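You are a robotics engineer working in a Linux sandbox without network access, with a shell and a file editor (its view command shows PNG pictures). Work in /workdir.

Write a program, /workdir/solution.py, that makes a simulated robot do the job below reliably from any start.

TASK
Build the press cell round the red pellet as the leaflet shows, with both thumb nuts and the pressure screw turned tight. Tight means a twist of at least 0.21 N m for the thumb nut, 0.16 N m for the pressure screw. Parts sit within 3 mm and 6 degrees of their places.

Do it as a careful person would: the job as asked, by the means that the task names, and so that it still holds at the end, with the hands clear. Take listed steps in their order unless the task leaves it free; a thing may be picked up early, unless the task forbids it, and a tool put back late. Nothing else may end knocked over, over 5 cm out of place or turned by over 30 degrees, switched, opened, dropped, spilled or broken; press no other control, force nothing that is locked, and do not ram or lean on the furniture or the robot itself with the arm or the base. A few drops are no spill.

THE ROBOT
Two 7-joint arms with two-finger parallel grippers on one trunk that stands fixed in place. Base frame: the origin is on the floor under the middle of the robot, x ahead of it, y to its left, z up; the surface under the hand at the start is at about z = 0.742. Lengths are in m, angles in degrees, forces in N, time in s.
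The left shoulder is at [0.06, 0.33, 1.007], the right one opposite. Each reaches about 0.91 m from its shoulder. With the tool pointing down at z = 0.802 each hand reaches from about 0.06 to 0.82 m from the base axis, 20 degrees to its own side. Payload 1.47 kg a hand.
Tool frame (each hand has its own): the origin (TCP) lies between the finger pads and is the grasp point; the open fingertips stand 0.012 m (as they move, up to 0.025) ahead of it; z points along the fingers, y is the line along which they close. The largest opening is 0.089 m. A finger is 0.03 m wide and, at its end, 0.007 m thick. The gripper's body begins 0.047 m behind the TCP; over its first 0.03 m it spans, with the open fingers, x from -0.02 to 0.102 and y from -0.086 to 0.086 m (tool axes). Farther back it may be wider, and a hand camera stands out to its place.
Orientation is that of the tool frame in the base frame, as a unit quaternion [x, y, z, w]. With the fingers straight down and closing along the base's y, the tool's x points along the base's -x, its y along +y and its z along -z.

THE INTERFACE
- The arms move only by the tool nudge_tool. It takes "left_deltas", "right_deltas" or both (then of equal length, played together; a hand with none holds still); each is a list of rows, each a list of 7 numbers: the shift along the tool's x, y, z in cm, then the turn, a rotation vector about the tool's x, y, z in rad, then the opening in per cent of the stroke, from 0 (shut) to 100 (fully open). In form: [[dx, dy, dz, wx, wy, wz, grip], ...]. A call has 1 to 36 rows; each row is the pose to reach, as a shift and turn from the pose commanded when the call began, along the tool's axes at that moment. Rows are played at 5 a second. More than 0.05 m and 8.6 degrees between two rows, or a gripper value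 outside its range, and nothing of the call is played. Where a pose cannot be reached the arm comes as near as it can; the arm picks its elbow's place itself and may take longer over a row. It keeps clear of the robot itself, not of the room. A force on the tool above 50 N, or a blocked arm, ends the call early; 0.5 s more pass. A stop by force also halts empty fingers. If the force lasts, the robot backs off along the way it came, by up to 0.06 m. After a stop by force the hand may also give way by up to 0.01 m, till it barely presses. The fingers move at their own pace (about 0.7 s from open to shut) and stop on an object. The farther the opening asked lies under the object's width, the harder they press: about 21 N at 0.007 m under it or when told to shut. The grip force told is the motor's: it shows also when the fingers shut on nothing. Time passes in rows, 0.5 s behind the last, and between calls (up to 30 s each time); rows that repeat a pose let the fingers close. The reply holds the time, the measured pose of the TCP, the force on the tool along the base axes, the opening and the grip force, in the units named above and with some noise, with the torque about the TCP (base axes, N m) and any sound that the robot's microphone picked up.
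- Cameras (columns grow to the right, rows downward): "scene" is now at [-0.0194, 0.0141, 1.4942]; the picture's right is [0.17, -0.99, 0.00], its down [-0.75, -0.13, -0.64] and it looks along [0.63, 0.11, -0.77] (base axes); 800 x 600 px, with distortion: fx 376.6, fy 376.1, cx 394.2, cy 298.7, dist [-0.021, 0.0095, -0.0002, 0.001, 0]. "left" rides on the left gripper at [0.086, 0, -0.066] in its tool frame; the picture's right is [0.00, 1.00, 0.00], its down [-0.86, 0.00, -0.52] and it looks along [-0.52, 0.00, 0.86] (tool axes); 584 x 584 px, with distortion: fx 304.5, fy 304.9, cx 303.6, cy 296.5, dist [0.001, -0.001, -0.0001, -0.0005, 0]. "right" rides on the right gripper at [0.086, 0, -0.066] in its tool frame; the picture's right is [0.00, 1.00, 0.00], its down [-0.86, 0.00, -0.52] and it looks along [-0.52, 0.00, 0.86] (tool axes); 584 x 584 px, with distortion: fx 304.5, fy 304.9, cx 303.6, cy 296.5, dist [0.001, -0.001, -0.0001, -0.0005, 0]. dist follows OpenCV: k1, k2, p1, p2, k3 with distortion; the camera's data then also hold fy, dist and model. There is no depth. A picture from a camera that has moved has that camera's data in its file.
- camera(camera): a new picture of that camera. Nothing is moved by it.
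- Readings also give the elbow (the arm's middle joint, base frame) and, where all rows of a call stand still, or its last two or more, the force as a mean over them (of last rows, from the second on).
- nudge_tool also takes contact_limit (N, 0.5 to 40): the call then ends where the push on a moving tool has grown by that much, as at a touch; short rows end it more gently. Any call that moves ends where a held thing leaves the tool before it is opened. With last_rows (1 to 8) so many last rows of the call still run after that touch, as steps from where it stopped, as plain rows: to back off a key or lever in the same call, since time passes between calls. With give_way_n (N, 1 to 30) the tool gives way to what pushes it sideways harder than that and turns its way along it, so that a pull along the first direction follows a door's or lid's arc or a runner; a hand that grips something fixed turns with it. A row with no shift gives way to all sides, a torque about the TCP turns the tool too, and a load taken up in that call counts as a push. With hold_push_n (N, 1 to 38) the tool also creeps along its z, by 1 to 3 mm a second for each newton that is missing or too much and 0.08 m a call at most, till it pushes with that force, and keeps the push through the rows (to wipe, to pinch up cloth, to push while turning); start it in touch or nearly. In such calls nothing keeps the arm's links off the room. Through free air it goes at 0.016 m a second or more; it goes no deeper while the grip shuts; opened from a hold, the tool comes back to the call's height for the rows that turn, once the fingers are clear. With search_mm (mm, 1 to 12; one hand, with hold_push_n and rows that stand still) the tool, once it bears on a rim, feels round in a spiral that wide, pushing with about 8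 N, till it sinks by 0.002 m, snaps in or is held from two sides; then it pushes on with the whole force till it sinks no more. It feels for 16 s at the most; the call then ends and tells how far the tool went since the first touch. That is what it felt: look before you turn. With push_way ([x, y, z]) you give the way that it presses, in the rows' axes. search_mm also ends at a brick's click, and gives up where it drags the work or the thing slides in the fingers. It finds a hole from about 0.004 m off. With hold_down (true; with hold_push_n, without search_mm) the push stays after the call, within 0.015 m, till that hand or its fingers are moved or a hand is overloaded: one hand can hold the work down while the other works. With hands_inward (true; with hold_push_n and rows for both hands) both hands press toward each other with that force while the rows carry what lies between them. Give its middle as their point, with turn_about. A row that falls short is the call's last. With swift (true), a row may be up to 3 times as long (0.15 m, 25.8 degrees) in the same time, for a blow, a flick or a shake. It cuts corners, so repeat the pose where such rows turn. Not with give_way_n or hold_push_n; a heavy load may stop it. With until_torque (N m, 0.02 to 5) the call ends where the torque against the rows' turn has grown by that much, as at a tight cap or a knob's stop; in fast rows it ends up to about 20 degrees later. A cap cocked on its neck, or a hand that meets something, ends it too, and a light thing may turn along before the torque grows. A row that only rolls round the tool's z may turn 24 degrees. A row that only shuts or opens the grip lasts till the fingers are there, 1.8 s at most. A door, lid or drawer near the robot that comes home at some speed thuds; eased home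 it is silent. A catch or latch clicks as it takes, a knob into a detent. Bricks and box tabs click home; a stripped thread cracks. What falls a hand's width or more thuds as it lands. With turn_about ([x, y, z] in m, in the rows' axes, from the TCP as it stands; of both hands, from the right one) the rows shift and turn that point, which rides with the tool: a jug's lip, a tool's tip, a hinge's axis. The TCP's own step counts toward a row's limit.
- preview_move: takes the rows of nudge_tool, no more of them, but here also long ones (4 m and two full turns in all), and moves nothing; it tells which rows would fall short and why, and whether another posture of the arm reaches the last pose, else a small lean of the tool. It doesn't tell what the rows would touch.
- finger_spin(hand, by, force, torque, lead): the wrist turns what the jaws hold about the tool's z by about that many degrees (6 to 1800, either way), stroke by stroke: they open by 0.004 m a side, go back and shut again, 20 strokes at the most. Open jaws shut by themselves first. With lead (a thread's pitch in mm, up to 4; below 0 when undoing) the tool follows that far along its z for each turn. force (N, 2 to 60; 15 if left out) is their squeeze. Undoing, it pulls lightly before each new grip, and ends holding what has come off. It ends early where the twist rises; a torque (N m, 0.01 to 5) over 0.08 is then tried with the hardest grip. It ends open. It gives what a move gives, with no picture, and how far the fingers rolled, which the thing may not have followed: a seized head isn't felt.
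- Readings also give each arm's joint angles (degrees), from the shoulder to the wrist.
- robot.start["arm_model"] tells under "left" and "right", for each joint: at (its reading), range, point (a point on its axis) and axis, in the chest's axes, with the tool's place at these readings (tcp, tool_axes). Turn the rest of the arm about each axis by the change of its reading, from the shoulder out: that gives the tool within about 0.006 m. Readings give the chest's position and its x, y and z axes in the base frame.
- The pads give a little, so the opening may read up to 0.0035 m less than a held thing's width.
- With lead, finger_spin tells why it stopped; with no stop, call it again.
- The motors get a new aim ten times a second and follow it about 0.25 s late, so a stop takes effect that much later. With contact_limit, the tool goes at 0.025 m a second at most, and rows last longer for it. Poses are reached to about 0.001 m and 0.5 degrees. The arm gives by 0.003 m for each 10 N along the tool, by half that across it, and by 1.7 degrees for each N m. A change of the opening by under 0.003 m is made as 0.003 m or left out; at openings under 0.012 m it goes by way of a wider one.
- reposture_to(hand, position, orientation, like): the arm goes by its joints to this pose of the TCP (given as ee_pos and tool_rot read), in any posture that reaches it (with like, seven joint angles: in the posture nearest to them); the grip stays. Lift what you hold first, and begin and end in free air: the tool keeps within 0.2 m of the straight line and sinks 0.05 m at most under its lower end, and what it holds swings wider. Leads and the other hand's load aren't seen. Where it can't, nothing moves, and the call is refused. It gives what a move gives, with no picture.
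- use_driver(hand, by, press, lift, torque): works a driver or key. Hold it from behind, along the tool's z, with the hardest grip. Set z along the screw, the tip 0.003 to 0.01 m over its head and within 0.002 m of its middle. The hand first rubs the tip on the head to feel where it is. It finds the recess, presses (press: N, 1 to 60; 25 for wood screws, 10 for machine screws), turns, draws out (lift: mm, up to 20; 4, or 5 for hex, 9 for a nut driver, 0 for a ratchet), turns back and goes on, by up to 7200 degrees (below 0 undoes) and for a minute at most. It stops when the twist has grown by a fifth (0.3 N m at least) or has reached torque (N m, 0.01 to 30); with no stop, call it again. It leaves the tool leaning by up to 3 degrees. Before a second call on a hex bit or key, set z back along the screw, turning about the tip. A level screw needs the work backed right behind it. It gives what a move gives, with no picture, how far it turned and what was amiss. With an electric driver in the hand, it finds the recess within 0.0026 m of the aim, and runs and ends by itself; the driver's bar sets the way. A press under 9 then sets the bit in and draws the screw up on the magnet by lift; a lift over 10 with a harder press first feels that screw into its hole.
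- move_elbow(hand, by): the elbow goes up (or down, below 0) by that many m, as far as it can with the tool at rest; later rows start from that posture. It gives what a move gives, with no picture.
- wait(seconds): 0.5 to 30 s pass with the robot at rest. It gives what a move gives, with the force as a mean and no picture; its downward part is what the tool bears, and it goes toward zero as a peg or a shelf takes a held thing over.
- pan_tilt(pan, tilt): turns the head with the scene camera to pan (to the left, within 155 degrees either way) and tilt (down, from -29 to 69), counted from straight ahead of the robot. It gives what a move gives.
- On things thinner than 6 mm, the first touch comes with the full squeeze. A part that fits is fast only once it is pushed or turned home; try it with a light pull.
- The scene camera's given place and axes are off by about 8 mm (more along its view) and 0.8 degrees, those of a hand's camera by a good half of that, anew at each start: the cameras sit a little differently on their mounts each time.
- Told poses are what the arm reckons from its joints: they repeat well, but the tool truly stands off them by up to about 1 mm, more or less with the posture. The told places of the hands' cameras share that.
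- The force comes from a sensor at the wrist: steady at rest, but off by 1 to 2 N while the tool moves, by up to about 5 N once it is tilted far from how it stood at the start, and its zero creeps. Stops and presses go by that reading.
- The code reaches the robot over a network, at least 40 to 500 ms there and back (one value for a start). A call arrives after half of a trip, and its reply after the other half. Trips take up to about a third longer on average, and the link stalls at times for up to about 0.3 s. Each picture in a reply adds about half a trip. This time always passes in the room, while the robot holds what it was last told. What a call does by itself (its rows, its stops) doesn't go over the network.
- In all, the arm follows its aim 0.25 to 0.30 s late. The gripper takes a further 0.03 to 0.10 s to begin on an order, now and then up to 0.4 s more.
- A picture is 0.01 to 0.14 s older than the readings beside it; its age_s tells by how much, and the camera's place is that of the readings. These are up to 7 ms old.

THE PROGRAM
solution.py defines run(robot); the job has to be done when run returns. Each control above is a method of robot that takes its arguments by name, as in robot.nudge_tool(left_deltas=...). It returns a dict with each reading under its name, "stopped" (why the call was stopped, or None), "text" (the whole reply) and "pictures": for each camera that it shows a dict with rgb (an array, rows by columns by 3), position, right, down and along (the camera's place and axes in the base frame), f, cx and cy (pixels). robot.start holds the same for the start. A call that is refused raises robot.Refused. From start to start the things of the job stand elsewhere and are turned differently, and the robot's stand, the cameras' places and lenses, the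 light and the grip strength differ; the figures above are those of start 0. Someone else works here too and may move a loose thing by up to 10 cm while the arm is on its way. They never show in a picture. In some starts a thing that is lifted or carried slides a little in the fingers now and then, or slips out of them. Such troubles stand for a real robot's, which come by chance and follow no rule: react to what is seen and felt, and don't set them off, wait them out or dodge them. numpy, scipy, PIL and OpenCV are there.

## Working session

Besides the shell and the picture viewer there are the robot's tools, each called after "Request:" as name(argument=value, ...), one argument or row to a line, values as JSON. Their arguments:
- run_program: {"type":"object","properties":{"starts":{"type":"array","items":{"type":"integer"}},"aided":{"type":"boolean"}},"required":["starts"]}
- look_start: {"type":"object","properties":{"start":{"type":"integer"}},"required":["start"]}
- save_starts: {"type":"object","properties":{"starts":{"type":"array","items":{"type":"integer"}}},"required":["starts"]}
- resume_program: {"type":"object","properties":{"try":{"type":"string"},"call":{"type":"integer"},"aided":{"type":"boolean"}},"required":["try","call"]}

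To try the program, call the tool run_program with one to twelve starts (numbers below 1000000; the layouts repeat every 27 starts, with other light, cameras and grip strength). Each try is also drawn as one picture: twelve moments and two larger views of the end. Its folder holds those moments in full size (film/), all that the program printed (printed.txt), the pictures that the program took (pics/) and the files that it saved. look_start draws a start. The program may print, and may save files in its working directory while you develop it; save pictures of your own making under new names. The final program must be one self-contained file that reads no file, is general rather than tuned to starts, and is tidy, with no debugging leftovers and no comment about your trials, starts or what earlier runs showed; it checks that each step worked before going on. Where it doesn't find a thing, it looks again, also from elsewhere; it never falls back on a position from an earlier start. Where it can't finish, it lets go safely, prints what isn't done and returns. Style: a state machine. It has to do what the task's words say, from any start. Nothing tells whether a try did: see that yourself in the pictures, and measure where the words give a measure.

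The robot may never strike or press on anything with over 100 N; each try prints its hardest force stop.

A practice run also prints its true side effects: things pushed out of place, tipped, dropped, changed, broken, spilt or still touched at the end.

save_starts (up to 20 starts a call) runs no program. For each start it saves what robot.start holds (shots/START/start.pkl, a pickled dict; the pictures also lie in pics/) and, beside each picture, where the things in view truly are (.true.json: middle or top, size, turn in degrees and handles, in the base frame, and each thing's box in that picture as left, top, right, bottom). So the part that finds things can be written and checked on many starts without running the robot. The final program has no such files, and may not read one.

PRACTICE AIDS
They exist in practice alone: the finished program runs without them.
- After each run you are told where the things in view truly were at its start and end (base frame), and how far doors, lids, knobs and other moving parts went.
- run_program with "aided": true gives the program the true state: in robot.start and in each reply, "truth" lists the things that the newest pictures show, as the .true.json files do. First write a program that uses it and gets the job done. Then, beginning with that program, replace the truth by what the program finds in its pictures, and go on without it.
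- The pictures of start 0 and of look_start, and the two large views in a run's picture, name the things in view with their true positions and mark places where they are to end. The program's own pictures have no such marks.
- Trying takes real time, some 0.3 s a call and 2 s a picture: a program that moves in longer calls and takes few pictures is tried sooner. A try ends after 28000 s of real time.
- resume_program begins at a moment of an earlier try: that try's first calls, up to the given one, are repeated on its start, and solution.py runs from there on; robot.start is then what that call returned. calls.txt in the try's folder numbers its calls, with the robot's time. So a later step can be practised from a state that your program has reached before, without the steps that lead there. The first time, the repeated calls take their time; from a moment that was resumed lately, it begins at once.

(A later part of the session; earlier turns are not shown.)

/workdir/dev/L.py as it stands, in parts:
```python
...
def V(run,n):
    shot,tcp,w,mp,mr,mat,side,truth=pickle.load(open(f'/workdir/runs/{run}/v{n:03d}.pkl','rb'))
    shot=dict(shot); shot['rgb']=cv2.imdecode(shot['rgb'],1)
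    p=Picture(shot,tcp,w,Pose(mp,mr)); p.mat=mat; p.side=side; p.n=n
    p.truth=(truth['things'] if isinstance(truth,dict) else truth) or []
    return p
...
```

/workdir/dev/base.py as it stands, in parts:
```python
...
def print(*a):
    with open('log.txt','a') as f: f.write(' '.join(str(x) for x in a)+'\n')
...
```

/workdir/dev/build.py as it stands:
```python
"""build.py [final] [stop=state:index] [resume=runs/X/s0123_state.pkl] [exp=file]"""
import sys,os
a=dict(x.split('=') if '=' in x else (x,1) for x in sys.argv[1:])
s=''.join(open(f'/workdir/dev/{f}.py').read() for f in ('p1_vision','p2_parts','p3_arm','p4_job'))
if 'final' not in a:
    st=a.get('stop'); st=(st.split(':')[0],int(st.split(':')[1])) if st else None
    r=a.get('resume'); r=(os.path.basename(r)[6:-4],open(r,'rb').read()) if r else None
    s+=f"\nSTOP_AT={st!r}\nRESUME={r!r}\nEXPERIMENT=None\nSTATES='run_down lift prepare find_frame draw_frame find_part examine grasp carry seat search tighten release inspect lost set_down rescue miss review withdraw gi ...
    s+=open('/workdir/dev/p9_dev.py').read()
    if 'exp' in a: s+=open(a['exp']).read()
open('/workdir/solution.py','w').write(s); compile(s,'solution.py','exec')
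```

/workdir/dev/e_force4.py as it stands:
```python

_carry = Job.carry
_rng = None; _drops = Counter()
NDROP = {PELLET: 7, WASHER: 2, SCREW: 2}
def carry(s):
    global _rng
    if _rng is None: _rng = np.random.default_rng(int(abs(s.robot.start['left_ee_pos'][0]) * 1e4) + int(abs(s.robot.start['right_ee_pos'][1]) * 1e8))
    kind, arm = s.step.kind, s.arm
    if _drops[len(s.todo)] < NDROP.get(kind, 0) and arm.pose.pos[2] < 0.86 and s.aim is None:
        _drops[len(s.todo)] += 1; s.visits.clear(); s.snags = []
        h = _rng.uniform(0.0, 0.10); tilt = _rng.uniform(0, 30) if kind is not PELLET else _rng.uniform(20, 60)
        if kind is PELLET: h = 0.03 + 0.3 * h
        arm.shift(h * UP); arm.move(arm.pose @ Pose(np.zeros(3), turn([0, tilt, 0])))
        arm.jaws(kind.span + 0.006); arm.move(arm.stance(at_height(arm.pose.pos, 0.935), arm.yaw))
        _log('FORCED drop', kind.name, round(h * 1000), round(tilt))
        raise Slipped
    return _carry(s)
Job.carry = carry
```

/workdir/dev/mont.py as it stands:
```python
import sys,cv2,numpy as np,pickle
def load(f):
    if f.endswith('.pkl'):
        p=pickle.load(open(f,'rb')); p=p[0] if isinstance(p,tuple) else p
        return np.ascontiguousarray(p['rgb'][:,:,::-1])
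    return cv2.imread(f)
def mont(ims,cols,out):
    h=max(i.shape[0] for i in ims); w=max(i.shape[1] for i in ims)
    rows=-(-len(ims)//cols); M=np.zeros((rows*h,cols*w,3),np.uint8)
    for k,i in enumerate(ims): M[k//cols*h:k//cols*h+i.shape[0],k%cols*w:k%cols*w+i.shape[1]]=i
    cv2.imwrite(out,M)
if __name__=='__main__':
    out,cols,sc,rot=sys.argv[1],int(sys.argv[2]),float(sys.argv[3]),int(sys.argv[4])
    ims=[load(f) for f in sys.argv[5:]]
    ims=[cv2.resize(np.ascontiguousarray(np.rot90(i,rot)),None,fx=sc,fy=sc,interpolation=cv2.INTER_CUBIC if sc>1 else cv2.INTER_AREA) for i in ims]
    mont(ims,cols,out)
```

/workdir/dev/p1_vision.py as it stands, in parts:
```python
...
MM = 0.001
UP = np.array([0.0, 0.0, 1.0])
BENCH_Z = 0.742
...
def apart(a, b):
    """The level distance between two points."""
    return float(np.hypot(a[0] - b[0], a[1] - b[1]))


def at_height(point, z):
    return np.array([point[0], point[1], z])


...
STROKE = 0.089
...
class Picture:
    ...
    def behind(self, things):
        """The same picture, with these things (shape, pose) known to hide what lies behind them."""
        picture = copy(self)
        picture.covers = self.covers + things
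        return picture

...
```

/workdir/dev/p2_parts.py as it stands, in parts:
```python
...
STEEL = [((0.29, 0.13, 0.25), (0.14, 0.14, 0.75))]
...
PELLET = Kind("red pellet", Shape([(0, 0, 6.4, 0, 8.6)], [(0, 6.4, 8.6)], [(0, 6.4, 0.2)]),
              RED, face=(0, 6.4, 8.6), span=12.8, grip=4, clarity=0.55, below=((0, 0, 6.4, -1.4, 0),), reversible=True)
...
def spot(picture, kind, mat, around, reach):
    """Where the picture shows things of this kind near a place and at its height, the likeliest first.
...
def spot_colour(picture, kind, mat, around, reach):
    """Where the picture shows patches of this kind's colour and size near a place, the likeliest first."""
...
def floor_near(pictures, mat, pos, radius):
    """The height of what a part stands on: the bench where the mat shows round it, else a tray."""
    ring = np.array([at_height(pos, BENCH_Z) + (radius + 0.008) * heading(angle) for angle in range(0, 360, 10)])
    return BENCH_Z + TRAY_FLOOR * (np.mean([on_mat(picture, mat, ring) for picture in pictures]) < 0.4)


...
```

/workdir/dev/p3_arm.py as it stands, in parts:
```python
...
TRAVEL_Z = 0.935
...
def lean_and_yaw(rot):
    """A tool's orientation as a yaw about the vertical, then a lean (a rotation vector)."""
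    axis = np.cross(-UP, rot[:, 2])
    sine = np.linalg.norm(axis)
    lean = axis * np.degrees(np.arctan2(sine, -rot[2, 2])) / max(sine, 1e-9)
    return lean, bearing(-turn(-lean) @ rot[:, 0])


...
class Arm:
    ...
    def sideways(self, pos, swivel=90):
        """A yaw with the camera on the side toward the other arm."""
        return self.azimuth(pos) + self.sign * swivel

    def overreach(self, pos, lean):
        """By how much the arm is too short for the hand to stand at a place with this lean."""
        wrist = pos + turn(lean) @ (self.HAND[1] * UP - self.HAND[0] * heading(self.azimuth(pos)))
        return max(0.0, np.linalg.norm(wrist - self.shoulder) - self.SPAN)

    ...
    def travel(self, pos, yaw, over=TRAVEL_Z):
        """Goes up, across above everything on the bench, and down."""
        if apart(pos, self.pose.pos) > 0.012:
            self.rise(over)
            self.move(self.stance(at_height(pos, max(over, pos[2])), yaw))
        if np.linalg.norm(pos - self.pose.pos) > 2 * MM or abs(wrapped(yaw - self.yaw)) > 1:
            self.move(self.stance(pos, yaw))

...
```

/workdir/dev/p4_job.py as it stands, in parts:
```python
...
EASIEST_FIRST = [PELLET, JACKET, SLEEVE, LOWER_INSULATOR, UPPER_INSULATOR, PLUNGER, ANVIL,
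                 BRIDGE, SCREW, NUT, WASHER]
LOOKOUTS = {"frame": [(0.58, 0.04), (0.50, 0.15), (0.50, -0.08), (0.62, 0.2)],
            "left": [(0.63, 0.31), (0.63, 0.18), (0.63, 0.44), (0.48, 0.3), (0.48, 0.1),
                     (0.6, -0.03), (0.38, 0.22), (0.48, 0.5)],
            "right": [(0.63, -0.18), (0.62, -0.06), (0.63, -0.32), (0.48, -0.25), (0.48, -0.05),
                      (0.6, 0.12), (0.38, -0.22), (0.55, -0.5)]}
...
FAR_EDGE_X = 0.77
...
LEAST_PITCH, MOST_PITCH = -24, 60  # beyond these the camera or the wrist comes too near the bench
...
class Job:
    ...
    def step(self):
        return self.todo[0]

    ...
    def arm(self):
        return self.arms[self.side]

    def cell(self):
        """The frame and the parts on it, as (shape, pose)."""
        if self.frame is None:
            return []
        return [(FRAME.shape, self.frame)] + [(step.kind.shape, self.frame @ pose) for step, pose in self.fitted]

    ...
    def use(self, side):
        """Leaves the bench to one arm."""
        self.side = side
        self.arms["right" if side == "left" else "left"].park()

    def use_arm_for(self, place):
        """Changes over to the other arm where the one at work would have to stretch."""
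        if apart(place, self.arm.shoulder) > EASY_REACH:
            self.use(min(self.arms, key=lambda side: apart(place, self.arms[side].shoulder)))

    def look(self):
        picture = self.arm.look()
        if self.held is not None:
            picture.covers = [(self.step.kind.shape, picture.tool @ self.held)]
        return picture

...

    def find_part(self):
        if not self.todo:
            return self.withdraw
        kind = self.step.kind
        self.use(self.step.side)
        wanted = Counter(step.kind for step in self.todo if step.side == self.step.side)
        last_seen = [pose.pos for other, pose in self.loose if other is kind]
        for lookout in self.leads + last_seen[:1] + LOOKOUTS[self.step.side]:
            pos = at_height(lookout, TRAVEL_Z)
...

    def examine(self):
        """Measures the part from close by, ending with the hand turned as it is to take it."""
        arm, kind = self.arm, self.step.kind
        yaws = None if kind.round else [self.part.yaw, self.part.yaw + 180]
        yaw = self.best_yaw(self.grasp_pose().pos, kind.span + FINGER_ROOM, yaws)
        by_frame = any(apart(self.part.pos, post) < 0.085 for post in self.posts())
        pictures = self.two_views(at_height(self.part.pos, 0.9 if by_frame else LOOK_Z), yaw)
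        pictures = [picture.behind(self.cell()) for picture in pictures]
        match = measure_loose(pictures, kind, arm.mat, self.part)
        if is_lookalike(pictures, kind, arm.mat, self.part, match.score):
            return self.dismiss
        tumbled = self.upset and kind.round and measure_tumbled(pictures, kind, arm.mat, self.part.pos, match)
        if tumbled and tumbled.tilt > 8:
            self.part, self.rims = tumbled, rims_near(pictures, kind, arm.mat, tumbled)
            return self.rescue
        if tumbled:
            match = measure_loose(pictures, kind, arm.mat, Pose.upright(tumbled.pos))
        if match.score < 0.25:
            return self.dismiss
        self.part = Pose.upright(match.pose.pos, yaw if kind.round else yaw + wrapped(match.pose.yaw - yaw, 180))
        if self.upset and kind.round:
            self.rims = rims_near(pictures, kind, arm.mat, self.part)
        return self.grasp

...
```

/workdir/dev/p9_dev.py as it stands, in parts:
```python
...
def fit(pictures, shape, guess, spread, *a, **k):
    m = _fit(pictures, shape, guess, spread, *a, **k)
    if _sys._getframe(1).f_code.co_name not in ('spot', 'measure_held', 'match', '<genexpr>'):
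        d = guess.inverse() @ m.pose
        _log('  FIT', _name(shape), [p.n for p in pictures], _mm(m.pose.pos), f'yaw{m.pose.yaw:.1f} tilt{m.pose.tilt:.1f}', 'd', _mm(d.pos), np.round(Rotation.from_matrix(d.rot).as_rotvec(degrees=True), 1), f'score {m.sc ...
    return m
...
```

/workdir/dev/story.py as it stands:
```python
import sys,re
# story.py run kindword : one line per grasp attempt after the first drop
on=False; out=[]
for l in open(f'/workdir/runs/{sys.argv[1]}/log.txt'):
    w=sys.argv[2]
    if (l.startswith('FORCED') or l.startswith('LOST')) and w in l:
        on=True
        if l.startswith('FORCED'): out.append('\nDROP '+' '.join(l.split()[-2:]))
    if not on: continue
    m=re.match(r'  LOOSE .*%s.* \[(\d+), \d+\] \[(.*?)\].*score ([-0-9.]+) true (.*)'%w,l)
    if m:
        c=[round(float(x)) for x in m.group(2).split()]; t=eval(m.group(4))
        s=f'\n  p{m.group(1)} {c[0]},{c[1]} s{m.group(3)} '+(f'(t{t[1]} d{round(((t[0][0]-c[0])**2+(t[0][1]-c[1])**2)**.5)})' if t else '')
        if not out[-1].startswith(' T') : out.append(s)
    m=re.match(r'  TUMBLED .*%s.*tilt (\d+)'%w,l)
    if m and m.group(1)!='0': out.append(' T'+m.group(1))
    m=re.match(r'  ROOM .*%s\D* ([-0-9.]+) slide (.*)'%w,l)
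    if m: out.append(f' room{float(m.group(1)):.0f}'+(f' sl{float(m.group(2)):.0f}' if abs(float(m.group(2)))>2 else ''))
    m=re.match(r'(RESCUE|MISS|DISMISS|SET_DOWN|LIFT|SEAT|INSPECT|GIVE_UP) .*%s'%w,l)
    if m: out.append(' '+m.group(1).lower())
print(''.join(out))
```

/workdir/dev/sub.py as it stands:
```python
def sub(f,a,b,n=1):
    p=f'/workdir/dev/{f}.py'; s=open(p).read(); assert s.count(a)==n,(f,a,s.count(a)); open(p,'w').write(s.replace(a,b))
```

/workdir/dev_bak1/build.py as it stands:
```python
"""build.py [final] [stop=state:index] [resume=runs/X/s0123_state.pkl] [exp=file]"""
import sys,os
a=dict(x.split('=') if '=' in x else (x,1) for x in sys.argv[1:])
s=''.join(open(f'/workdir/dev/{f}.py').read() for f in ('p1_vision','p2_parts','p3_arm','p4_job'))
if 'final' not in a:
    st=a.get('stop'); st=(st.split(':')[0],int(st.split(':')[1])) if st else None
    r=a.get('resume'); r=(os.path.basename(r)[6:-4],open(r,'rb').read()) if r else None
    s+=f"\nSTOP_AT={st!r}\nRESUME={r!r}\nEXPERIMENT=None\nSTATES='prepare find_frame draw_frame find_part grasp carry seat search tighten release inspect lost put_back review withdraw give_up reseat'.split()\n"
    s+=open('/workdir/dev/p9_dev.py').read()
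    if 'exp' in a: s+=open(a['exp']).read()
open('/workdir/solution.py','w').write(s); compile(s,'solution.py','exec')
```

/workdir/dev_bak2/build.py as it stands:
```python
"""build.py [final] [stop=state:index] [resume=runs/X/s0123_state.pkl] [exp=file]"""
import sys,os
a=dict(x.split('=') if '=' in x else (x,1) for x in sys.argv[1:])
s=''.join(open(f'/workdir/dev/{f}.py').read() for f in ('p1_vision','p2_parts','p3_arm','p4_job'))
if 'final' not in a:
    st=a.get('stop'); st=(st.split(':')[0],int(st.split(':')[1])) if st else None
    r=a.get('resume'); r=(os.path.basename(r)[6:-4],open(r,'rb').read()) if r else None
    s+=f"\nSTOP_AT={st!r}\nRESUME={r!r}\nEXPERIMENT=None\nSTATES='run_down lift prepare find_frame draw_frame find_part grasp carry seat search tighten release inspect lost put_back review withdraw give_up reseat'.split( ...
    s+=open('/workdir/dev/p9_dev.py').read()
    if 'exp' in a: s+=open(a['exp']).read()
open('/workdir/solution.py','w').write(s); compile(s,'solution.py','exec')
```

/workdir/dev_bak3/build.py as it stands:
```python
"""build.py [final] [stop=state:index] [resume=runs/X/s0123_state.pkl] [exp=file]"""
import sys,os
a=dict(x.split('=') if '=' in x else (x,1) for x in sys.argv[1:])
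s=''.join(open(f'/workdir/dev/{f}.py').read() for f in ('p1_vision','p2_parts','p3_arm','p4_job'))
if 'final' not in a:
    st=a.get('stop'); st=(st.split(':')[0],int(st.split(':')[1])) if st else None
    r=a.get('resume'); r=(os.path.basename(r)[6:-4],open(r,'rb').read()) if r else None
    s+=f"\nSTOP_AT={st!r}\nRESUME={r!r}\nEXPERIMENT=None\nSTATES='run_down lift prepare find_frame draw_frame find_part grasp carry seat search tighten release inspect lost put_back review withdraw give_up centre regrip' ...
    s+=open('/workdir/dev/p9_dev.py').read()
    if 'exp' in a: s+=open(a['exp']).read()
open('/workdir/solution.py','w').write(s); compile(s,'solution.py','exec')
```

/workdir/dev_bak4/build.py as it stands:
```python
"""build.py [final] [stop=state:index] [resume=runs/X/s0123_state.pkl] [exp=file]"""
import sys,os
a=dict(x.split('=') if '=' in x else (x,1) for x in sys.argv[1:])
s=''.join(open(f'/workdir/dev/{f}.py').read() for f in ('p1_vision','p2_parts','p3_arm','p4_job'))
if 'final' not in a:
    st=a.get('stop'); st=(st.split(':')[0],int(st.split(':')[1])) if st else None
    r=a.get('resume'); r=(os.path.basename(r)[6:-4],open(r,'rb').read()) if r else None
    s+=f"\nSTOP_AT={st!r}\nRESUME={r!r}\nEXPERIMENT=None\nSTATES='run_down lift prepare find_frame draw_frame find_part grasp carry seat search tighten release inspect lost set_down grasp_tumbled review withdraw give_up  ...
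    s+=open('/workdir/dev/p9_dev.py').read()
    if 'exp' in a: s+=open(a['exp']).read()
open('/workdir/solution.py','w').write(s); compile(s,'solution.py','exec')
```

Request:
run_program(
  starts=[60,61,62],
  aided=true,
)

```text
start 60: the program ran to its end; ended at 860 s after 452 calls; force stops 0; side effects: none; picture: runs/036_start60/film.png
truly, at the start (base frame, m): press cell frame middle [0.64, -0.038, 0.809], turned 72.0 degrees; white insulator middle [0.64, 0.201, 0.753], turned -92.0 degrees; steel anvil middle [0.704, 0.261, 0.759], turned -92.0 degrees; beige sleeve middle [0.638, 0.139, 0.763], turned -92.0 degrees; blue jacket middle [0.766, 0.259, 0.758], turned -92.0 degrees; red pellet middle [0.702, 0.199, 0.751], turned -92.0 degrees; brass plunger middle [0.762, 0.135, 0.761], turned -92.0 degrees; black insulator middle [0.642, 0.263, 0.753], turned -92.0 degrees; blue bridge middle [0.755, -0.266, 0.755], turned -84.0 degrees; thick washer middle [0.687, -0.211, 0.755], turned -84.0 degrees; thick washer middle [0.694, -0.272, 0.755], turned -84.0 degrees; thumb nut middle [0.629, -0.217, 0.753], turned 96.0 degrees; thumb nut middle [0.636, -0.279, 0.753], turned 96.0 degrees; pressure screw middle [0.7, -0.334, 0.771], turned 96.0 degrees; white clamp tray middle [0.696, -0.272, 0.753], turned -84.0 degrees; grey piston tray middle [0.702, 0.199, 0.75], turned -92.0 degrees
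truly, at the end (base frame, m): press cell frame middle [0.493, -0.024, 0.809], turned -16.0 degrees; white insulator middle [0.493, -0.024, 0.761], turned -152.0 degrees; beige sleeve middle [0.493, -0.024, 0.792], turned -137.0 degrees; blue jacket middle [0.493, -0.024, 0.791], turned -152.0 degrees; red pellet middle [0.493, -0.024, 0.795], turned -54.0 degrees; brass plunger middle [0.759, 0.134, 0.761], turned -92.0 degrees; black insulator middle [0.641, 0.263, 0.753], turned -93.0 degrees; blue bridge middle [0.755, -0.266, 0.755], turned -84.0 degrees; thick washer middle [0.687, -0.211, 0.755], turned -84.0 degrees; thick washer middle [0.694, -0.272, 0.755], turned -84.0 degrees; thumb nut middle [0.629, -0.217, 0.753], turned 96.0 degrees; thumb nut middle [0.636, -0.279, 0.753], turned 96.0 degrees; pressure screw middle [0.7, -0.334, 0.771], turned 96.0 degrees; grey piston tray middle [0.7, 0.198, 0.75], turned -93.0 degrees; white clamp tray middle [0.696, -0.272, 0.753], turned -84.0 degrees; press cell leaflet middle [0.92, -0.03, 0.875], turned -90.0 degrees

start 61: the program ran to its end; ended at 1728 s after 941 calls; force stops 0; side effects: none; picture: runs/036_start61/film.png
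truly, at the start (base frame, m): press cell frame middle [0.632, 0.047, 0.809], turned -31.0 degrees; white insulator middle [0.583, 0.255, 0.753], turned -90.0 degrees; steel anvil middle [0.645, 0.317, 0.759], turned -90.0 degrees; beige sleeve middle [0.583, 0.193, 0.763], turned -90.0 degrees; blue jacket middle [0.707, 0.317, 0.758], turned -90.0 degrees; red pellet middle [0.645, 0.255, 0.751], turned -90.0 degrees; brass plunger middle [0.707, 0.193, 0.761], turned -90.0 degrees; black insulator middle [0.583, 0.317, 0.753], turned -90.0 degrees; blue bridge middle [0.704, -0.243, 0.755], turned -98.0 degrees; thick washer middle [0.651, -0.173, 0.755], turned -98.0 degrees; thick washer middle [0.642, -0.234, 0.755], turned -98.0 degrees; thumb nut middle [0.593, -0.165, 0.753], turned 82.0 degrees; thumb nut middle [0.585, -0.226, 0.753], turned 82.0 degrees; pressure screw middle [0.634, -0.296, 0.771], turned 82.0 degrees; grey piston tray middle [0.645, 0.255, 0.75], turned -90.0 degrees; white clamp tray middle [0.644, -0.234, 0.753], turned -98.0 degrees
truly, at the end (base frame, m): press cell frame middle [0.493, 0.029, 0.809], turned 19.0 degrees; white insulator middle [0.493, 0.029, 0.761], turned -117.0 degrees; beige sleeve middle [0.493, 0.029, 0.792], turned -107.0 degrees; blue jacket middle [0.494, 0.03, 0.791], turned -118.0 degrees; brass plunger middle [0.713, 0.194, 0.761], turned -91.0 degrees; black insulator middle [0.59, 0.321, 0.753], turned -91.0 degrees; blue bridge middle [0.704, -0.243, 0.755], turned -98.0 degrees; thick washer middle [0.651, -0.173, 0.755], turned -98.0 degrees; thick washer middle [0.642, -0.234, 0.755], turned -98.0 degrees; thumb nut middle [0.593, -0.165, 0.753], turned 82.0 degrees; thumb nut middle [0.585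, -0.226, 0.753], turned 82.0 degrees; pressure screw middle [0.634, -0.296, 0.771], turned 82.0 degrees; towel middle [0.575, 0.582, 0.759], its own corners [[0.536, 0.51, 0.743], [0.499, 0.605, 0.743], [0.546, 0.728, 0.743], [0.709, 0.551, 0.743]], 34% lying open; grey piston tray middle [0.652, 0.257, 0.75], turned -91.0 degrees; white clamp tray middle [0.644, -0.234, 0.753], turned -98.0 degrees; blue lab t-shirt middle [0.486, -0.771, 0.781], its own corners (two of the hem, then the upper outer ends) [[0.622, -0.815, 0.742], [0.485, -0.789, 0.741], [0.572, -0.694, 0.743], [0.555, -0.85, 0.741]], the middle of its top edge [0.346, -0.762, 0.749], 13% lying open
Stopped: no progress in 'find_part'
Not done: red pellet, brass plunger, black insulator, blue bridge, washer, washer, thumb nut, thumb nut, pressure screw

start 62: the program ran to its end; ended at 1022 s after 514 calls; force stops 0; side effects: none; picture: runs/036_start62/film.png
truly, at the start (base frame, m): press cell frame middle [0.656, 0.091, 0.809], turned 72.0 degrees; white insulator middle [0.624, 0.317, 0.753], turned -92.0 degrees; steel anvil middle [0.688, 0.377, 0.759], turned -92.0 degrees; beige sleeve middle [0.622, 0.255, 0.763], turned -92.0 degrees; blue jacket middle [0.75, 0.375, 0.758], turned -92.0 degrees; red pellet middle [0.686, 0.315, 0.751], turned -92.0 degrees; brass plunger middle [0.746, 0.251, 0.761], turned -92.0 degrees; black insulator middle [0.626, 0.379, 0.753], turned -92.0 degrees; blue bridge middle [0.754, -0.163, 0.755], turned -91.0 degrees; thick washer middle [0.693, -0.101, 0.755], turned -91.0 degrees; thick washer middle [0.692, -0.163, 0.755], turned -91.0 degrees; thumb nut middle [0.635, -0.1, 0.753], turned 89.0 degrees; thumb nut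 middle [0.634, -0.162, 0.753], turned 89.0 degrees; pressure screw middle [0.691, -0.225, 0.771], turned 89.0 degrees; white clamp tray middle [0.694, -0.163, 0.753], turned -91.0 degrees; towel middle [0.625, 0.632, 0.759], its own corners [[0.586, 0.56, 0.743], [0.549, 0.655, 0.743], [0.596, 0.778, 0.743], [0.759, 0.601, 0.743]], 34% lying open
truly, at the end (base frame, m): press cell frame middle [0.494, 0.039, 0.809], turned 27.0 degrees; white insulator middle [0.494, 0.039, 0.761], turned -112.0 degrees; beige sleeve middle [0.494, 0.039, 0.792], turned -109.0 degrees; blue jacket middle [0.494, 0.039, 0.791], turned -116.0 degrees; red pellet middle [0.494, 0.039, 0.795], turned -115.0 degrees; brass plunger middle [0.748, 0.251, 0.761], turned -92.0 degrees; black insulator middle [0.627, 0.379, 0.753], turned -92.0 degrees; blue bridge middle [0.754, -0.163, 0.755], turned -91.0 degrees; thick washer middle [0.693, -0.101, 0.755], turned -91.0 degrees; thick washer middle [0.692, -0.163, 0.755], turned -91.0 degrees; thumb nut middle [0.635, -0.1, 0.753], turned 89.0 degrees; thumb nut middle [0.634, -0.162, 0.753], turned 89.0 degrees; pressure screw middle [0.691, -0.225, 0.771], turned 89.0 degrees; white clamp tray middle [0.694, -0.163, 0.753], turned -91.0 degrees; grey piston tray middle [0.687, 0.315, 0.75], turned -92.0 degrees; blue lab t-shirt middle [0.536, -0.721, 0.781], its own corners (two of the hem, then the upper outer ends) [[0.672, -0.765, 0.742], [0.535, -0.739, 0.741], [0.622, -0.644, 0.743], [0.605, -0.8, 0.741]], the middle of its top edge [0.396, -0.712, 0.749], 13% lying open
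```

```bash
cd /workdir; for s in 60 61 62; do echo "== $s"; python3 dev/story.py 036_start$s pellet; done
```

```text
== 60

DROP 41 25
  p56 682,118 s0.83 (t180 d0) rescue room6 sl-8 set_down
  p59 639,202 s0.83 (t180 d1) room12 lift
DROP 44 59
  p63 620,127 s0.43 (t90 d1) T94 rescue room-4 set_down
  p66 637,202 s0.83 (t0 d0) room6 lift
DROP 39 42
  p70 618,160 s0.81 (t180 d0) room0 lift
DROP 37 59
  p74 631,158 s0.56 (t90 d0) T95 rescue room13 set_down
  p77 621,204 s0.50 (t90 d1) T94 rescue room10 sl-8 set_down
  p80 630,203 s0.80 (t180 d1) room10 lift
DROP 32 30
  p84 702,150 s0.83 (t0 d1) room24 lift
DROP 41 23
  p88 634,130 s0.82 (t0 d0) room3 lift
DROP 57 36
  p92 609,66 s0.80 (t0 d0) room15 lift seat inspect
== 61

DROP 58 50
  p58 642,224 s0.58 (t90 d2) T93 rescue room21 set_down
  p61 640,319 s0.81 (t0 d1) room11 lift
DROP 41 40
  p65 674,319 s0.44 (t90 d1) T88 rescue room9 sl8 set_down
  p68 630,259 s0.44 (t90 d1) T89 rescue room30 set_down
  p71 633,317 s0.82 (t0 d0) room11 lift
DROP 56 21
  p75 719,318 s0.50 (t90 d1) T89 rescue room3 sl-8 miss
  p78 726,321 s0.46 (t90 d1) T86 rescue room-0 sl-8 miss
  p81 742,316 s0.51 (t90 d1) T84 rescue room-4 set_down
  p88 538,562 s-0.16 (t90 d465) dismiss
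  p95 628,577 s-0.07 (t90 d426) dismiss
  p102 649,564 s-0.22 (t90 d405) dismiss
  p114 559,556 s-0.28 (t90 d447) dismiss
  p126 578,582 s-0.06 (t90 d457) dismiss
  p138 642,569 s-0.39 (t90 d413) dismiss inspect
  p157 538,562 s-0.16 (t90 d465) dismiss
  p164 629,572 s-0.09 (t90 d422) dismiss
  p171 649,563 s-0.23 (t90 d404) dismiss
  p183 560,554 s-0.21 (t90 d445) dismiss
  p195 577,580 s0.01 (t90 d456) dismiss inspect
  p214 537,563 s-0.18 (t90 d466) dismiss
  p221 627,575 s-0.06 (t90 d425) dismiss
  p228 647,562 s-0.28 (t90 d404) dismiss
  p235 525,517 s-0.14 (t90 d440) dismiss
  p247 557,555 s-0.18 (t90 d447) dismiss
  p259 576,580 s-0.10 (t90 d456) dismiss
  p271 640,567 s-0.25 (t90 d412) dismiss inspect
  p290 538,563 s-0.13 (t90 d465) dismiss
  p297 628,575 s-0.09 (t90 d425) dismiss
  p304 647,563 s-0.28 (t90 d405) dismiss
  p316 558,553 s-0.22 (t90 d445) dismiss
  p323 524,517 s-0.16 (t90 d441) dismiss
  p335 576,580 s-0.12 (t90 d456) dismiss give_up
== 62

DROP 38 45
  p55 700,261 s0.81 (t0 d1) room15 lift
DROP 46 23
  p59 668,284 s0.82 (t180 d0) room30 lift
DROP 36 38
  p63 667,227 s0.73 (t180 d1) rescue room-4 miss
  p66 664,237 s0.82 (t180 d1) rescue room8 sl-8 set_down
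  p69 624,316 s0.84 (t180 d0) room13 lift
DROP 48 33
  p73 625,254 s0.56 (t90 d0) room9 miss
  p76 626,255 s0.50 (t90 d1) T94 rescue room7 set_down
  p79 654,282 s0.58 (t90 d1) T86 rescue room28 set_down
  p82 607,259 s0.57 (t90 d1) T91 rescue room8 sl-8 set_down
  p85 617,317 s0.79 (t0 d0) room5 lift
DROP 34 54
  p89 641,323 s0.84 (t0 d0) room24 lift
DROP 30 26
  p93 683,233 s0.81 (t0 d0) rescue room6 sl-8 set_down
  p96 641,323 s0.83 (t0 d1) room24 lift
DROP 54 21
  p100 646,288 s0.79 (t0 d0) room30 lift seat inspect
```

```bash
cd /workdir; show(){ grep -v "FIT other" runs/$1/log.txt | awk -v a="pic $2 " 'index($0,a){f=1} f&&n++<'$3'' | cut -c1-170 | tail -n +3; echo; }; show 036_start61 82 26; grep "LOOSE red" runs/036_start61/log.txt | sed -n '9,11p' | cut -c1-140
```

```text
  TUMBLED red pellet [81, 82] [741.6 315.9 751.5] tilt 84 toward 10 score 74 true ([741.0, 315.0, 752.0], 90)
RESCUE red pellet c364 t712
    c365 t721 l 12  [742.9 316.3 859.8] yaw25.3 [ 0. -0.] F [-0.1, 0.0, 0.4] Mz 0.0 w 88.7 0.0 j [2, 50, -2, 60, 1, 70, -154] 
  ROOM red pellet -4.0 slide 0.0
    c366 t724 l 5 {'contact_limit': 10} [735.7 313.8 789.7] yaw25.1 [ 10.1 -21.5] F [-0.1, 0.1, 0.3] Mz 0.01 w 24.5 0.1 j  
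    c367 t725 l 1  [735.6 312.1 789. ] yaw25.1 [ 10.6 -22. ] F [0.1, 0.2, 0.0] Mz 0.01 w 24.5 0.0 j  
    c368 t726 l 2  [735.3 313.3 788.7] yaw25.2 [ 10.1 -22. ] F [-0.2, 0.3, 0.3] Mz -0.01 w 24.5 0.1 j  
    c369 t729 l 14 {'contact_limit': 3.0} [735.6 313.3 777.6] yaw25.2 [ 10.1 -22. ] F [-0.8, 0.4, 1.6] Mz -0.01 w 24.5 0.0 j [13, 43, -12, 97, -12, 20, -138] stopped in r
    c370 t731 l 3  [736.  313.1 778.7] yaw25.3 [ 10.2 -22.1] F [0.0, -0.1, 2.7] Mz -0.01 w 11.9 28.2 j  
    c371 t732 l 4  [735.9 313.4 807.4] yaw25.2 [ 10.1 -22. ] F [-0.2, 0.0, 0.4] Mz 0.0 w 11.9 27.2 j  
SET_DOWN red pellet c371 t732
    c372 t734 l 5  [736.3 312.6 914.6] yaw25.2 [ 1.3 -3.3] F [-0.4, 0.3, 0.6] Mz 0.0 w 0.0 20.8 j  stopped in row 5 (left hand): the held thing left the tool
      | stopped in row 5 (left hand): the held thing left the tool; the commanded pose is now the measured one
LOST red pellet c372 t734
    c373 t735 l 1  [736.  312.3 934.4] yaw25.3 [ 0.2 -0.2] F [0.0, 0.5, 0.1] Mz 0.01 w 0.0 21.1 j  
    c374 t737 l 3  [736.4 312.8 935.1] yaw25.3 [ 0.2 -0.2] F [0.0, 0.3, 0.4] Mz 0.01 w 88.7 0.0 j  
    c375 t741 r wait {'seconds': 3} [ 429.9 -420.   970.9] yaw-103.6 [-0.2  0.4] F [-0.5, 0.2, 0.2] Mz -0.01 w 88.7 0.0 j [-4, -17, -9, 134, -3, 64, -87] 
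FIND_PART red pellet c375 t741
    c376 t743 l 6  [736.2 312.5 935.1] yaw58.4 [-0.2  0.1] F [0.1, 0.4, 0.1] Mz 0.01 w 88.7 0.1 j  
    pic 83 (c377)
  SPOT red pellet []
  BLOBS red pellet []
  SPOT black insulator [[590, 321]]
  SPOT brass plunger []

  LOOSE red pellet [81, 82] [741.6 316.  745.7] yaw0.0 score 0.51 true ([741.0, 315.0, 752.0], 90)
  LOOSE red pellet [88, 89] [538.5 561.6 745.7] yaw0.0 score -0.16 true ([833.0, 203.0, 751.0], 90)
  LOOSE red pellet [95, 96] [628.2 576.6 745.7] yaw0.0 score -0.07 true ([833.0, 203.0, 751.0], 90)
```

```bash
cd /workdir; python3 - <<'E'
import sys; sys.path.insert(0,'dev')
from sub import sub
sub('p4_job','(0.6, -0.03), (0.38, 0.22), (0.48, 0.5)]','(0.6, -0.03), (0.38, 0.22), (0.48, 0.5), (0.71, 0.2), (0.71, 0.4)]')
sub('p4_job','(0.6, 0.12), (0.38, -0.22), (0.55, -0.5)]','(0.6, 0.12), (0.38, -0.22), (0.55, -0.5), (0.71, -0.15), (0.71, -0.35)]')
sub('p4_job','FAR_EDGE_X + 0.05','FAR_EDGE_X + 0.08')
sub('p4_job','''        forward, hover = np.clip(MOST_PITCH - tilt, LEAST_PITCH, 0), waist + 0.06 * UP
        choices = []
''','''        forward, corner = np.clip(MOST_PITCH - tilt, LEAST_PITCH, 0), 0.0
        if kind is PELLET and tilt > 45:  # so small a part only reaches down to the floor from the pads' corner
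            forward, corner = 0.0, 8 * MM
        hover, choices = waist + 0.06 * UP, []
''')
sub('p4_job','''            cost = (0.06 * aside ** 2 - 0.01 * back + 1e-4 * pitch + 0.009 * stays_leaning + 0.35 * abs(slide)
                    + arm.overreach(hover, lean_and_yaw(rot)[0]))''','''            cost = (0.06 * aside ** 2 - 0.01 * back + 1e-4 * pitch + 0.009 * stays_leaning
                    + 0.35 * abs(slide - corner) + arm.overreach(hover, lean_and_yaw(rot)[0]))''')
E
awk 'length>120{print FILENAME": "FNR}' dev/p[1-4]_*.py; python3 dev/build.py stop=find_part:5 exp=dev/e_force4.py
```

```text
(no output)
```

Request:
run_program(
  starts=[63,64,65],
  aided=true,
)

```text
start 63: the program ran to its end; ended at 683 s after 404 calls; force stops 0; side effects: none; picture: runs/037_start63/film.png
truly, at the start (base frame, m): press cell frame middle [0.595, 0.039, 0.809], turned 161.0 degrees; white insulator middle [0.568, 0.299, 0.753], turned -88.0 degrees; steel anvil middle [0.629, 0.363, 0.759], turned -88.0 degrees; beige sleeve middle [0.57, 0.237, 0.763], turned -88.0 degrees; blue jacket middle [0.691, 0.364, 0.758], turned -88.0 degrees; red pellet middle [0.63, 0.301, 0.751], turned -88.0 degrees; brass plunger middle [0.694, 0.241, 0.761], turned -88.0 degrees; black insulator middle [0.567, 0.361, 0.753], turned -88.0 degrees; blue bridge middle [0.701, -0.18, 0.755], turned -96.0 degrees; thick washer middle [0.645, -0.113, 0.755], turned -96.0 degrees; thick washer middle [0.639, -0.175, 0.755], turned -96.0 degrees; thumb nut middle [0.587, -0.107, 0.753], turned 84.0 degrees; thumb nut middle [0.581, -0.169, 0.753], turned 84.0 degrees; pressure screw middle [0.633, -0.236, 0.771], turned 84.0 degrees; grey piston tray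 middle [0.63, 0.301, 0.75], turned -88.0 degrees; white clamp tray middle [0.641, -0.175, 0.753], turned -96.0 degrees
truly, at the end (base frame, m): press cell frame middle [0.495, 0.019, 0.809], turned -169.0 degrees; white insulator middle [0.495, 0.018, 0.761], turned -124.0 degrees; beige sleeve middle [0.495, 0.018, 0.792], turned -114.0 degrees; blue jacket middle [0.496, 0.018, 0.791], turned -127.0 degrees; red pellet middle [0.495, 0.018, 0.795], turned -43.0 degrees; brass plunger middle [0.694, 0.241, 0.761], turned -88.0 degrees; black insulator middle [0.567, 0.361, 0.753], turned -88.0 degrees; blue bridge middle [0.701, -0.18, 0.755], turned -96.0 degrees; thick washer middle [0.645, -0.113, 0.755], turned -96.0 degrees; thick washer middle [0.639, -0.175, 0.755], turned -96.0 degrees; thumb nut middle [0.587, -0.107, 0.753], turned 84.0 degrees; thumb nut middle [0.581, -0.169, 0.753], turned 84.0 degrees; pressure screw middle [0.633, -0.236, 0.771], turned 84.0 degrees; white clamp tray middle [0.641, -0.175, 0.753], turned -96.0 degrees; grey piston tray middle [0.63, 0.301, 0.75], turned -88.0 degrees; blue lab t-shirt middle [0.486, -0.721, 0.781], its own corners (two of the hem, then the upper outer ends) [[0.622, -0.765, 0.742], [0.485, -0.739, 0.741], [0.572, -0.644, 0.743], [0.555, -0.8, 0.741]], the middle of its top edge [0.346, -0.712, 0.749], 13% lying open

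start 64: the program ran to its end; ended at 723 s after 433 calls; force stops 0; side effects: none; picture: runs/037_start64/film.png
truly, at the start (base frame, m): press cell frame middle [0.651, -0.026, 0.809], turned 62.0 degrees; white insulator middle [0.57, 0.213, 0.753], turned -88.0 degrees; steel anvil middle [0.629, 0.277, 0.759], turned -88.0 degrees; beige sleeve middle [0.572, 0.151, 0.763], turned -88.0 degrees; blue jacket middle [0.691, 0.28, 0.758], turned -88.0 degrees; red pellet middle [0.632, 0.215, 0.751], turned -88.0 degrees; brass plunger middle [0.696, 0.156, 0.761], turned -88.0 degrees; black insulator middle [0.567, 0.275, 0.753], turned -88.0 degrees; blue bridge middle [0.71, -0.271, 0.755], turned -88.0 degrees; thick washer middle [0.646, -0.211, 0.755], turned -88.0 degrees; thick washer middle [0.648, -0.273, 0.755], turned -88.0 degrees; thumb nut middle [0.588, -0.214, 0.753], turned 92.0 degrees; thumb nut middle [0.59, -0.276, 0.753], turned 92.0 degrees; pressure screw middle [0.65, -0.335, 0.771], turned 92.0 degrees; white clamp tray middle [0.65, -0.273, 0.753], turned -88.0 degrees; grey piston tray middle [0.632, 0.215, 0.75], turned -88.0 degrees
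truly, at the end (base frame, m): press cell frame middle [0.493, -0.025, 0.809], turned -16.0 degrees; white insulator middle [0.493, -0.024, 0.761], turned -154.0 degrees; beige sleeve middle [0.493, -0.024, 0.792], turned -132.0 degrees; blue jacket middle [0.493, -0.024, 0.791], turned -147.0 degrees; red pellet middle [0.493, -0.024, 0.795], turned -140.0 degrees; brass plunger middle [0.696, 0.155, 0.761], turned -88.0 degrees; black insulator middle [0.567, 0.274, 0.753], turned -88.0 degrees; blue bridge middle [0.71, -0.271, 0.755], turned -88.0 degrees; thick washer middle [0.646, -0.211, 0.755], turned -88.0 degrees; thick washer middle [0.648, -0.273, 0.755], turned -88.0 degrees; thumb nut middle [0.588, -0.214, 0.753], turned 92.0 degrees; thumb nut middle [0.59, -0.276, 0.753], turned 92.0 degrees; pressure screw middle [0.65, -0.335, 0.771], turned 92.0 degrees; grey piston tray middle [0.632, 0.215, 0.75], turned -88.0 degrees; white clamp tray middle [0.65, -0.273, 0.753], turned -88.0 degrees; press cell leaflet middle [0.87, -0.03, 0.875], turned -90.0 degrees

start 65: the program ran to its end; ended at 1017 s after 540 calls; force stops 0; side effects: none; picture: runs/037_start65/film.png
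truly, at the start (base frame, m): press cell frame middle [0.672, 0.032, 0.809], turned 156.0 degrees; white insulator middle [0.636, 0.247, 0.753], turned -87.0 degrees; steel anvil middle [0.695, 0.312, 0.759], turned -87.0 degrees; beige sleeve middle [0.64, 0.185, 0.763], turned -87.0 degrees; blue jacket middle [0.757, 0.315, 0.758], turned -87.0 degrees; red pellet middle [0.698, 0.25, 0.751], turned -87.0 degrees; brass plunger middle [0.763, 0.191, 0.761], turned -87.0 degrees; black insulator middle [0.633, 0.308, 0.753], turned -87.0 degrees; blue bridge middle [0.752, -0.223, 0.755], turned -89.0 degrees; thick washer middle [0.689, -0.162, 0.755], turned -89.0 degrees; thick washer middle [0.69, -0.224, 0.755], turned -89.0 degrees; thumb nut middle [0.631, -0.162, 0.753], turned 91.0 degrees; thumb nut middle [0.632, -0.224, 0.753], turned 91.0 degrees; pressure screw middle [0.691, -0.286, 0.771], turned 91.0 degrees; towel middle [0.625, 0.582, 0.759], its own corners [[0.586, 0.51, 0.743], [0.549, 0.605, 0.743], [0.596, 0.728, 0.743], [0.759, 0.551, 0.743]], 34% lying open; white clamp tray middle [0.692, -0.224, 0.753], turned -89.0 degrees
truly, at the end (base frame, m): press cell frame middle [0.496, 0.019, 0.809], turned -167.0 degrees; white insulator middle [0.497, 0.019, 0.761], turned -123.0 degrees; beige sleeve middle [0.497, 0.02, 0.792], turned -108.0 degrees; blue jacket middle [0.497, 0.02, 0.791], turned -123.0 degrees; red pellet middle [0.497, 0.02, 0.795], turned 25.0 degrees; brass plunger middle [0.764, 0.191, 0.761], turned -87.0 degrees; black insulator middle [0.633, 0.307, 0.753], turned -87.0 degrees; blue bridge middle [0.752, -0.223, 0.755], turned -89.0 degrees; thick washer middle [0.689, -0.162, 0.755], turned -89.0 degrees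; thick washer middle [0.69, -0.224, 0.755], turned -89.0 degrees; thumb nut middle [0.631, -0.162, 0.753], turned 91.0 degrees; thumb nut middle [0.632, -0.224, 0.753], turned 91.0 degrees; pressure screw middle [0.691, -0.286, 0.771], turned 91.0 degrees; grey piston tray middle [0.698, 0.249, 0.75], turned -87.0 degrees; white clamp tray middle [0.692, -0.224, 0.753], turned -89.0 degrees; blue lab t-shirt middle [0.536, -0.771, 0.781], its own corners (two of the hem, then the upper outer ends) [[0.672, -0.815, 0.742], [0.535, -0.789, 0.741], [0.622, -0.694, 0.743], [0.605, -0.85, 0.741]], the middle of its top edge [0.396, -0.762, 0.749], 13% lying open
```

```bash
cd /workdir; for s in 63 64 65; do echo "== $s"; python3 dev/story.py 037_start$s pellet; done
```

```text
== 63

DROP 38 57
  p55 586,233 s0.80 (t0 d0) room9 lift
DROP 36 43
  p59 594,247 s0.80 (t180 d1) room28 lift
DROP 59 21
  p63 576,157 s0.47 (t90 d0) T86 rescue room10 sl-8 set_down
  p66 625,301 s0.80 (t0 d0) room30 lift
DROP 52 53
  p70 624,277 s0.81 (t0 d0) room30 lift
DROP 44 41
  p74 622,244 s0.62 (t90 d1) room20 lift
DROP 37 38
  p78 617,234 s0.79 (t0 d1) room13 lift
DROP 50 25
  p82 648,186 s0.80 (t0 d1) rescue room3 sl-8 set_down
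  p85 632,301 s0.81 (t0 d1) room30 lift seat inspect
== 64

DROP 32 51
  p56 626,168 s0.85 (t180 d1) room30 lift
DROP 32 32
  p60 613,66 s0.82 (t0 d1) room5 lift
DROP 33 44
  p64 523,55 s0.53 (t90 d1) T88 rescue room11 sl-8 set_down
  p67 628,216 s0.86 (t180 d1) room30 miss
  p70 572,186 s0.84 (t180 d1) room11 lift
DROP 53 29
  p74 651,171 s0.48 (t90 d0) T85 rescue room21 sl-8 set_down
  p77 626,217 s0.85 (t0 d0) room30 lift
DROP 43 42
  p81 617,173 s0.84 (t180 d1) room30 lift
DROP 54 20
  p85 608,72 s0.85 (t0 d1) room2 lift
DROP 32 46
  p89 522,55 s0.81 (t0 d1) room30 lift seat inspect
== 65

DROP 42 57
  p55 694,200 s0.48 (t90 d1) T94 rescue room24 sl-8 set_down
  p58 632,186 s0.82 (t0 d1) room2 lift
DROP 45 24
  p62 574,114 s0.54 (t90 d1) room3 lift
DROP 34 28
  p66 524,112 s0.82 (t0 d1) room6 lift
DROP 34 39
  p74 595,561 s-0.20  dismiss
  p81 580,508 s-0.05  dismiss
  p88 681,572 s-0.11  dismiss
  p99 301,82 s0.47 (t90 d1) T91 rescue room30 sl-8 set_down
  p102 624,187 s0.83 (t0 d1) room3 lift
DROP 39 42
  p106 690,219 s0.52 (t90 d1) T94 rescue room30 sl-8 set_down
  p109 619,188 s0.84 (t0 d1) rescue room4 sl-8 set_down
  p112 574,113 s0.77 (t0 d1) room2 lift
DROP 54 24
  p116 567,108 s0.79 (t0 d1) room22 lift
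DROP 57 59
  p120 557,281 s0.75 (t0 d1) rescue room-4 set_down
  p123 625,187 s0.82 (t0 d1) room3 lift seat inspect
```

```bash
cd /workdir; python3 - <<'E'
import json,glob
seen=set()
for f in sorted(glob.glob('shots/*/**/*scene*.true.json',recursive=True)):
    d=json.load(open(f)); th=d['things'] if isinstance(d,dict) else d
    for t in th:
        if 'leaflet' in t['name']:
            k=(tuple(t['centre']),tuple(t['size']),t.get('tilt'))
            if k not in seen: seen.add(k); print(f,k)
E
```

```text
(no output)
```

```bash
cd /workdir; find shots -name "*.true.json" | head -3; python3 - <<'E'
import json,glob
seen=set()
for f in sorted(glob.glob('shots/**/*.true.json',recursive=True)):
    s=open(f).read(); d=json.loads(s); th=d['things'] if isinstance(d,dict) and 'things' in d else d
    for t in th:
        if 'leaflet' in str(t):
            k=json.dumps({a:b for a,b in t.items() if a!='box'})
            if k not in seen: seen.add(k); print(f,k[:300])
E
cd dev; python3 - <<'E'
from L import *
for n in range(1,60):
    for t in V('037_start64',n).truth:
        if 'leaflet' in t['name']: print(n,t); break
    else: continue
    break
E
```

```text
shots/3/pics/000_scene.true.json
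shots/3/pics/000_right.true.json
shots/3/pics/000_left.true.json
7 {'name': 'press cell leaflet', 'centre': [0.87, -0.03, 0.875], 'size': [0.42, 0.193, 0.265], 'yaw': -90.0, 'tilt': 0, 'foot_top_z': [0.742, 1.007]}
```

View /workdir/start0/pics/000_scene.png

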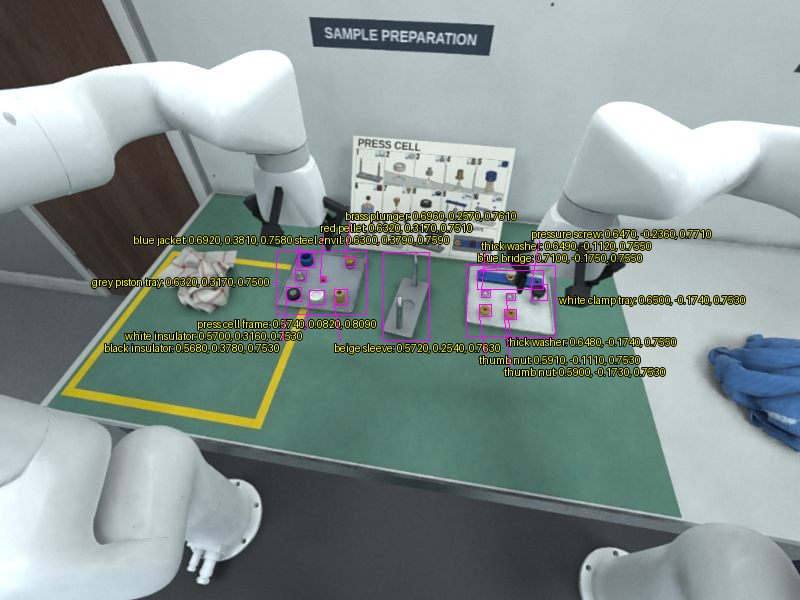

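```bash
cd /workdir; python3 - <<'E'
import sys; sys.path.insert(0,'dev')
from sub import sub
s=open('dev/p4_job.py').read()
a=s.index("    def find_part(self):"); b=s.index("    def examine(self):")
new='''    def candidates(self, picture, kind):
        """Where a picture taken from a lookout shows parts of a kind, the likeliest first."""
        mat, around = self.arm.mat, at_height(picture.tool.pos, BENCH_Z + kind.rest)
        poses = spot(picture, kind, mat, around, 0.17)
        if self.upset and kind is self.step.kind and kind.round and kind.tints is not STEEL:
            poses += spot_colour(picture, kind, mat, around, 0.17)
        ignored = [at for decoy, at in self.decoys if decoy is kind] + ([] if self.upset else self.pegs)
        poses = [pose for pose in poses if all(apart(pose.pos, at) > 0.008 for at in ignored)]
        return [pose for pose in poses  # far back and off the mat, it is one of the leaflet's drawings
                if pose.pos[0] < FAR_EDGE_X + 0.05 or floor_near([picture], mat, pose.pos, kind.girth / 2) == BENCH_Z]

    def find_part(self):
        """Goes from lookout to lookout until the wanted part shows; notes its neighbours on the way."""
        if not self.todo:
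            return self.withdraw
        self.use(self.step.side)
        arm, kind = self.arm, self.step.kind
        wanted = Counter(step.kind for step in self.todo if step.side == self.step.side)
        last_seen = [pose.pos for other, pose in self.loose if other is kind]
        arm.opening = STROKE
        for lookout in self.leads + last_seen[:1] + LOOKOUTS[self.step.side]:
            pos = at_height(lookout, TRAVEL_Z)
            arm.travel(pos, arm.sideways(pos, 60))
            picture = self.look().behind(self.cell())
            seen = []
            for other in (other for other in EASIEST_FIRST if wanted[other]):
                for pose in self.candidates(picture, other)[:wanted[other]]:
                    seen.append((other, pose))
                    picture.covers.append((other.shape, pose))
            self.loose = seen + [entry for entry in self.loose if entry[0] not in dict(seen) and entry[0] is not kind]
            if kind in dict(seen):
                _, self.part = self.loose.pop([other for other, _ in seen].index(kind))
                self.use_arm_for(self.part.pos)
                return self.examine
        self.decoys, self.upset = [], True
        return self.inspect

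'''
open('dev/p4_job.py','w').write(s[:a]+new+s[b:])
sub('p9_dev','''if _sys._getframe(1).f_code.co_name not in ('spot', 'measure_held', 'match', '<genexpr>'):''','''if _sys._getframe(1).f_code.co_name not in ('spot', 'measure_held', 'match', '<genexpr>', 'measure_tumbled'):''')
E
awk 'length>120{print FILENAME": "FNR}' dev/p[1-4]_*.py; cat dev/e_force3.py; cat dev/e_force2.py | head -8; cp -r dev dev_bak6
```

```text
_carry = Job.carry
_rng = None; _drops = Counter()
PDROP = {LOWER_INSULATOR: .05, ANVIL: .1, SLEEVE: .05, JACKET: .05, PELLET: .7, PLUNGER: .3, UPPER_INSULATOR: .05, BRIDGE: .4, WASHER: .85, NUT: .4, SCREW: .5}
def carry(s):
    global _rng
    if _rng is None: _rng = np.random.default_rng(int(abs(s.robot.start['left_ee_pos'][0]) * 1e4) + int(abs(s.robot.start['right_ee_pos'][1]) * 1e8))
    kind, arm = s.step.kind, s.arm
    if not _drops[len(s.todo)] and arm.pose.pos[2] < 0.86 and s.aim is None:
        _drops[len(s.todo)] += 1
        if _rng.random() < PDROP[kind]:
            h = _rng.uniform(0.0, 0.12); tilt = _rng.uniform(0, 30) * (0.4 if kind is BRIDGE else 1)
            arm.shift(h * UP); arm.move(arm.pose @ Pose(np.zeros(3), turn([0, tilt, 0])))
            arm.jaws(kind.span + 0.006); arm.move(arm.stance(at_height(arm.pose.pos, 0.935), arm.yaw))
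            _log('FORCED drop', kind.name, round(h * 1000), round(tilt))
            raise Slipped
    return _carry(s)
Job.carry = carry

_carry = Job.carry
_rng = None; _drops = Counter()
PDROP = {LOWER_INSULATOR: .5, ANVIL: .5, SLEEVE: .5, JACKET: .3, PELLET: .4, PLUNGER: .2, UPPER_INSULATOR: .6, BRIDGE: .5, WASHER: .1, NUT: .1, SCREW: .3}
def carry(s):
    global _rng
    if _rng is None: _rng = np.random.default_rng(int(abs(s.robot.start['left_ee_pos'][0]) * 1e4) + int(abs(s.robot.start['right_ee_pos'][1]) * 1e8))
    kind, arm = s.step.kind, s.arm
```

```bash
cd /workdir; python3 dev/build.py exp=dev/e_force3.py
```

```text
(no output)
```

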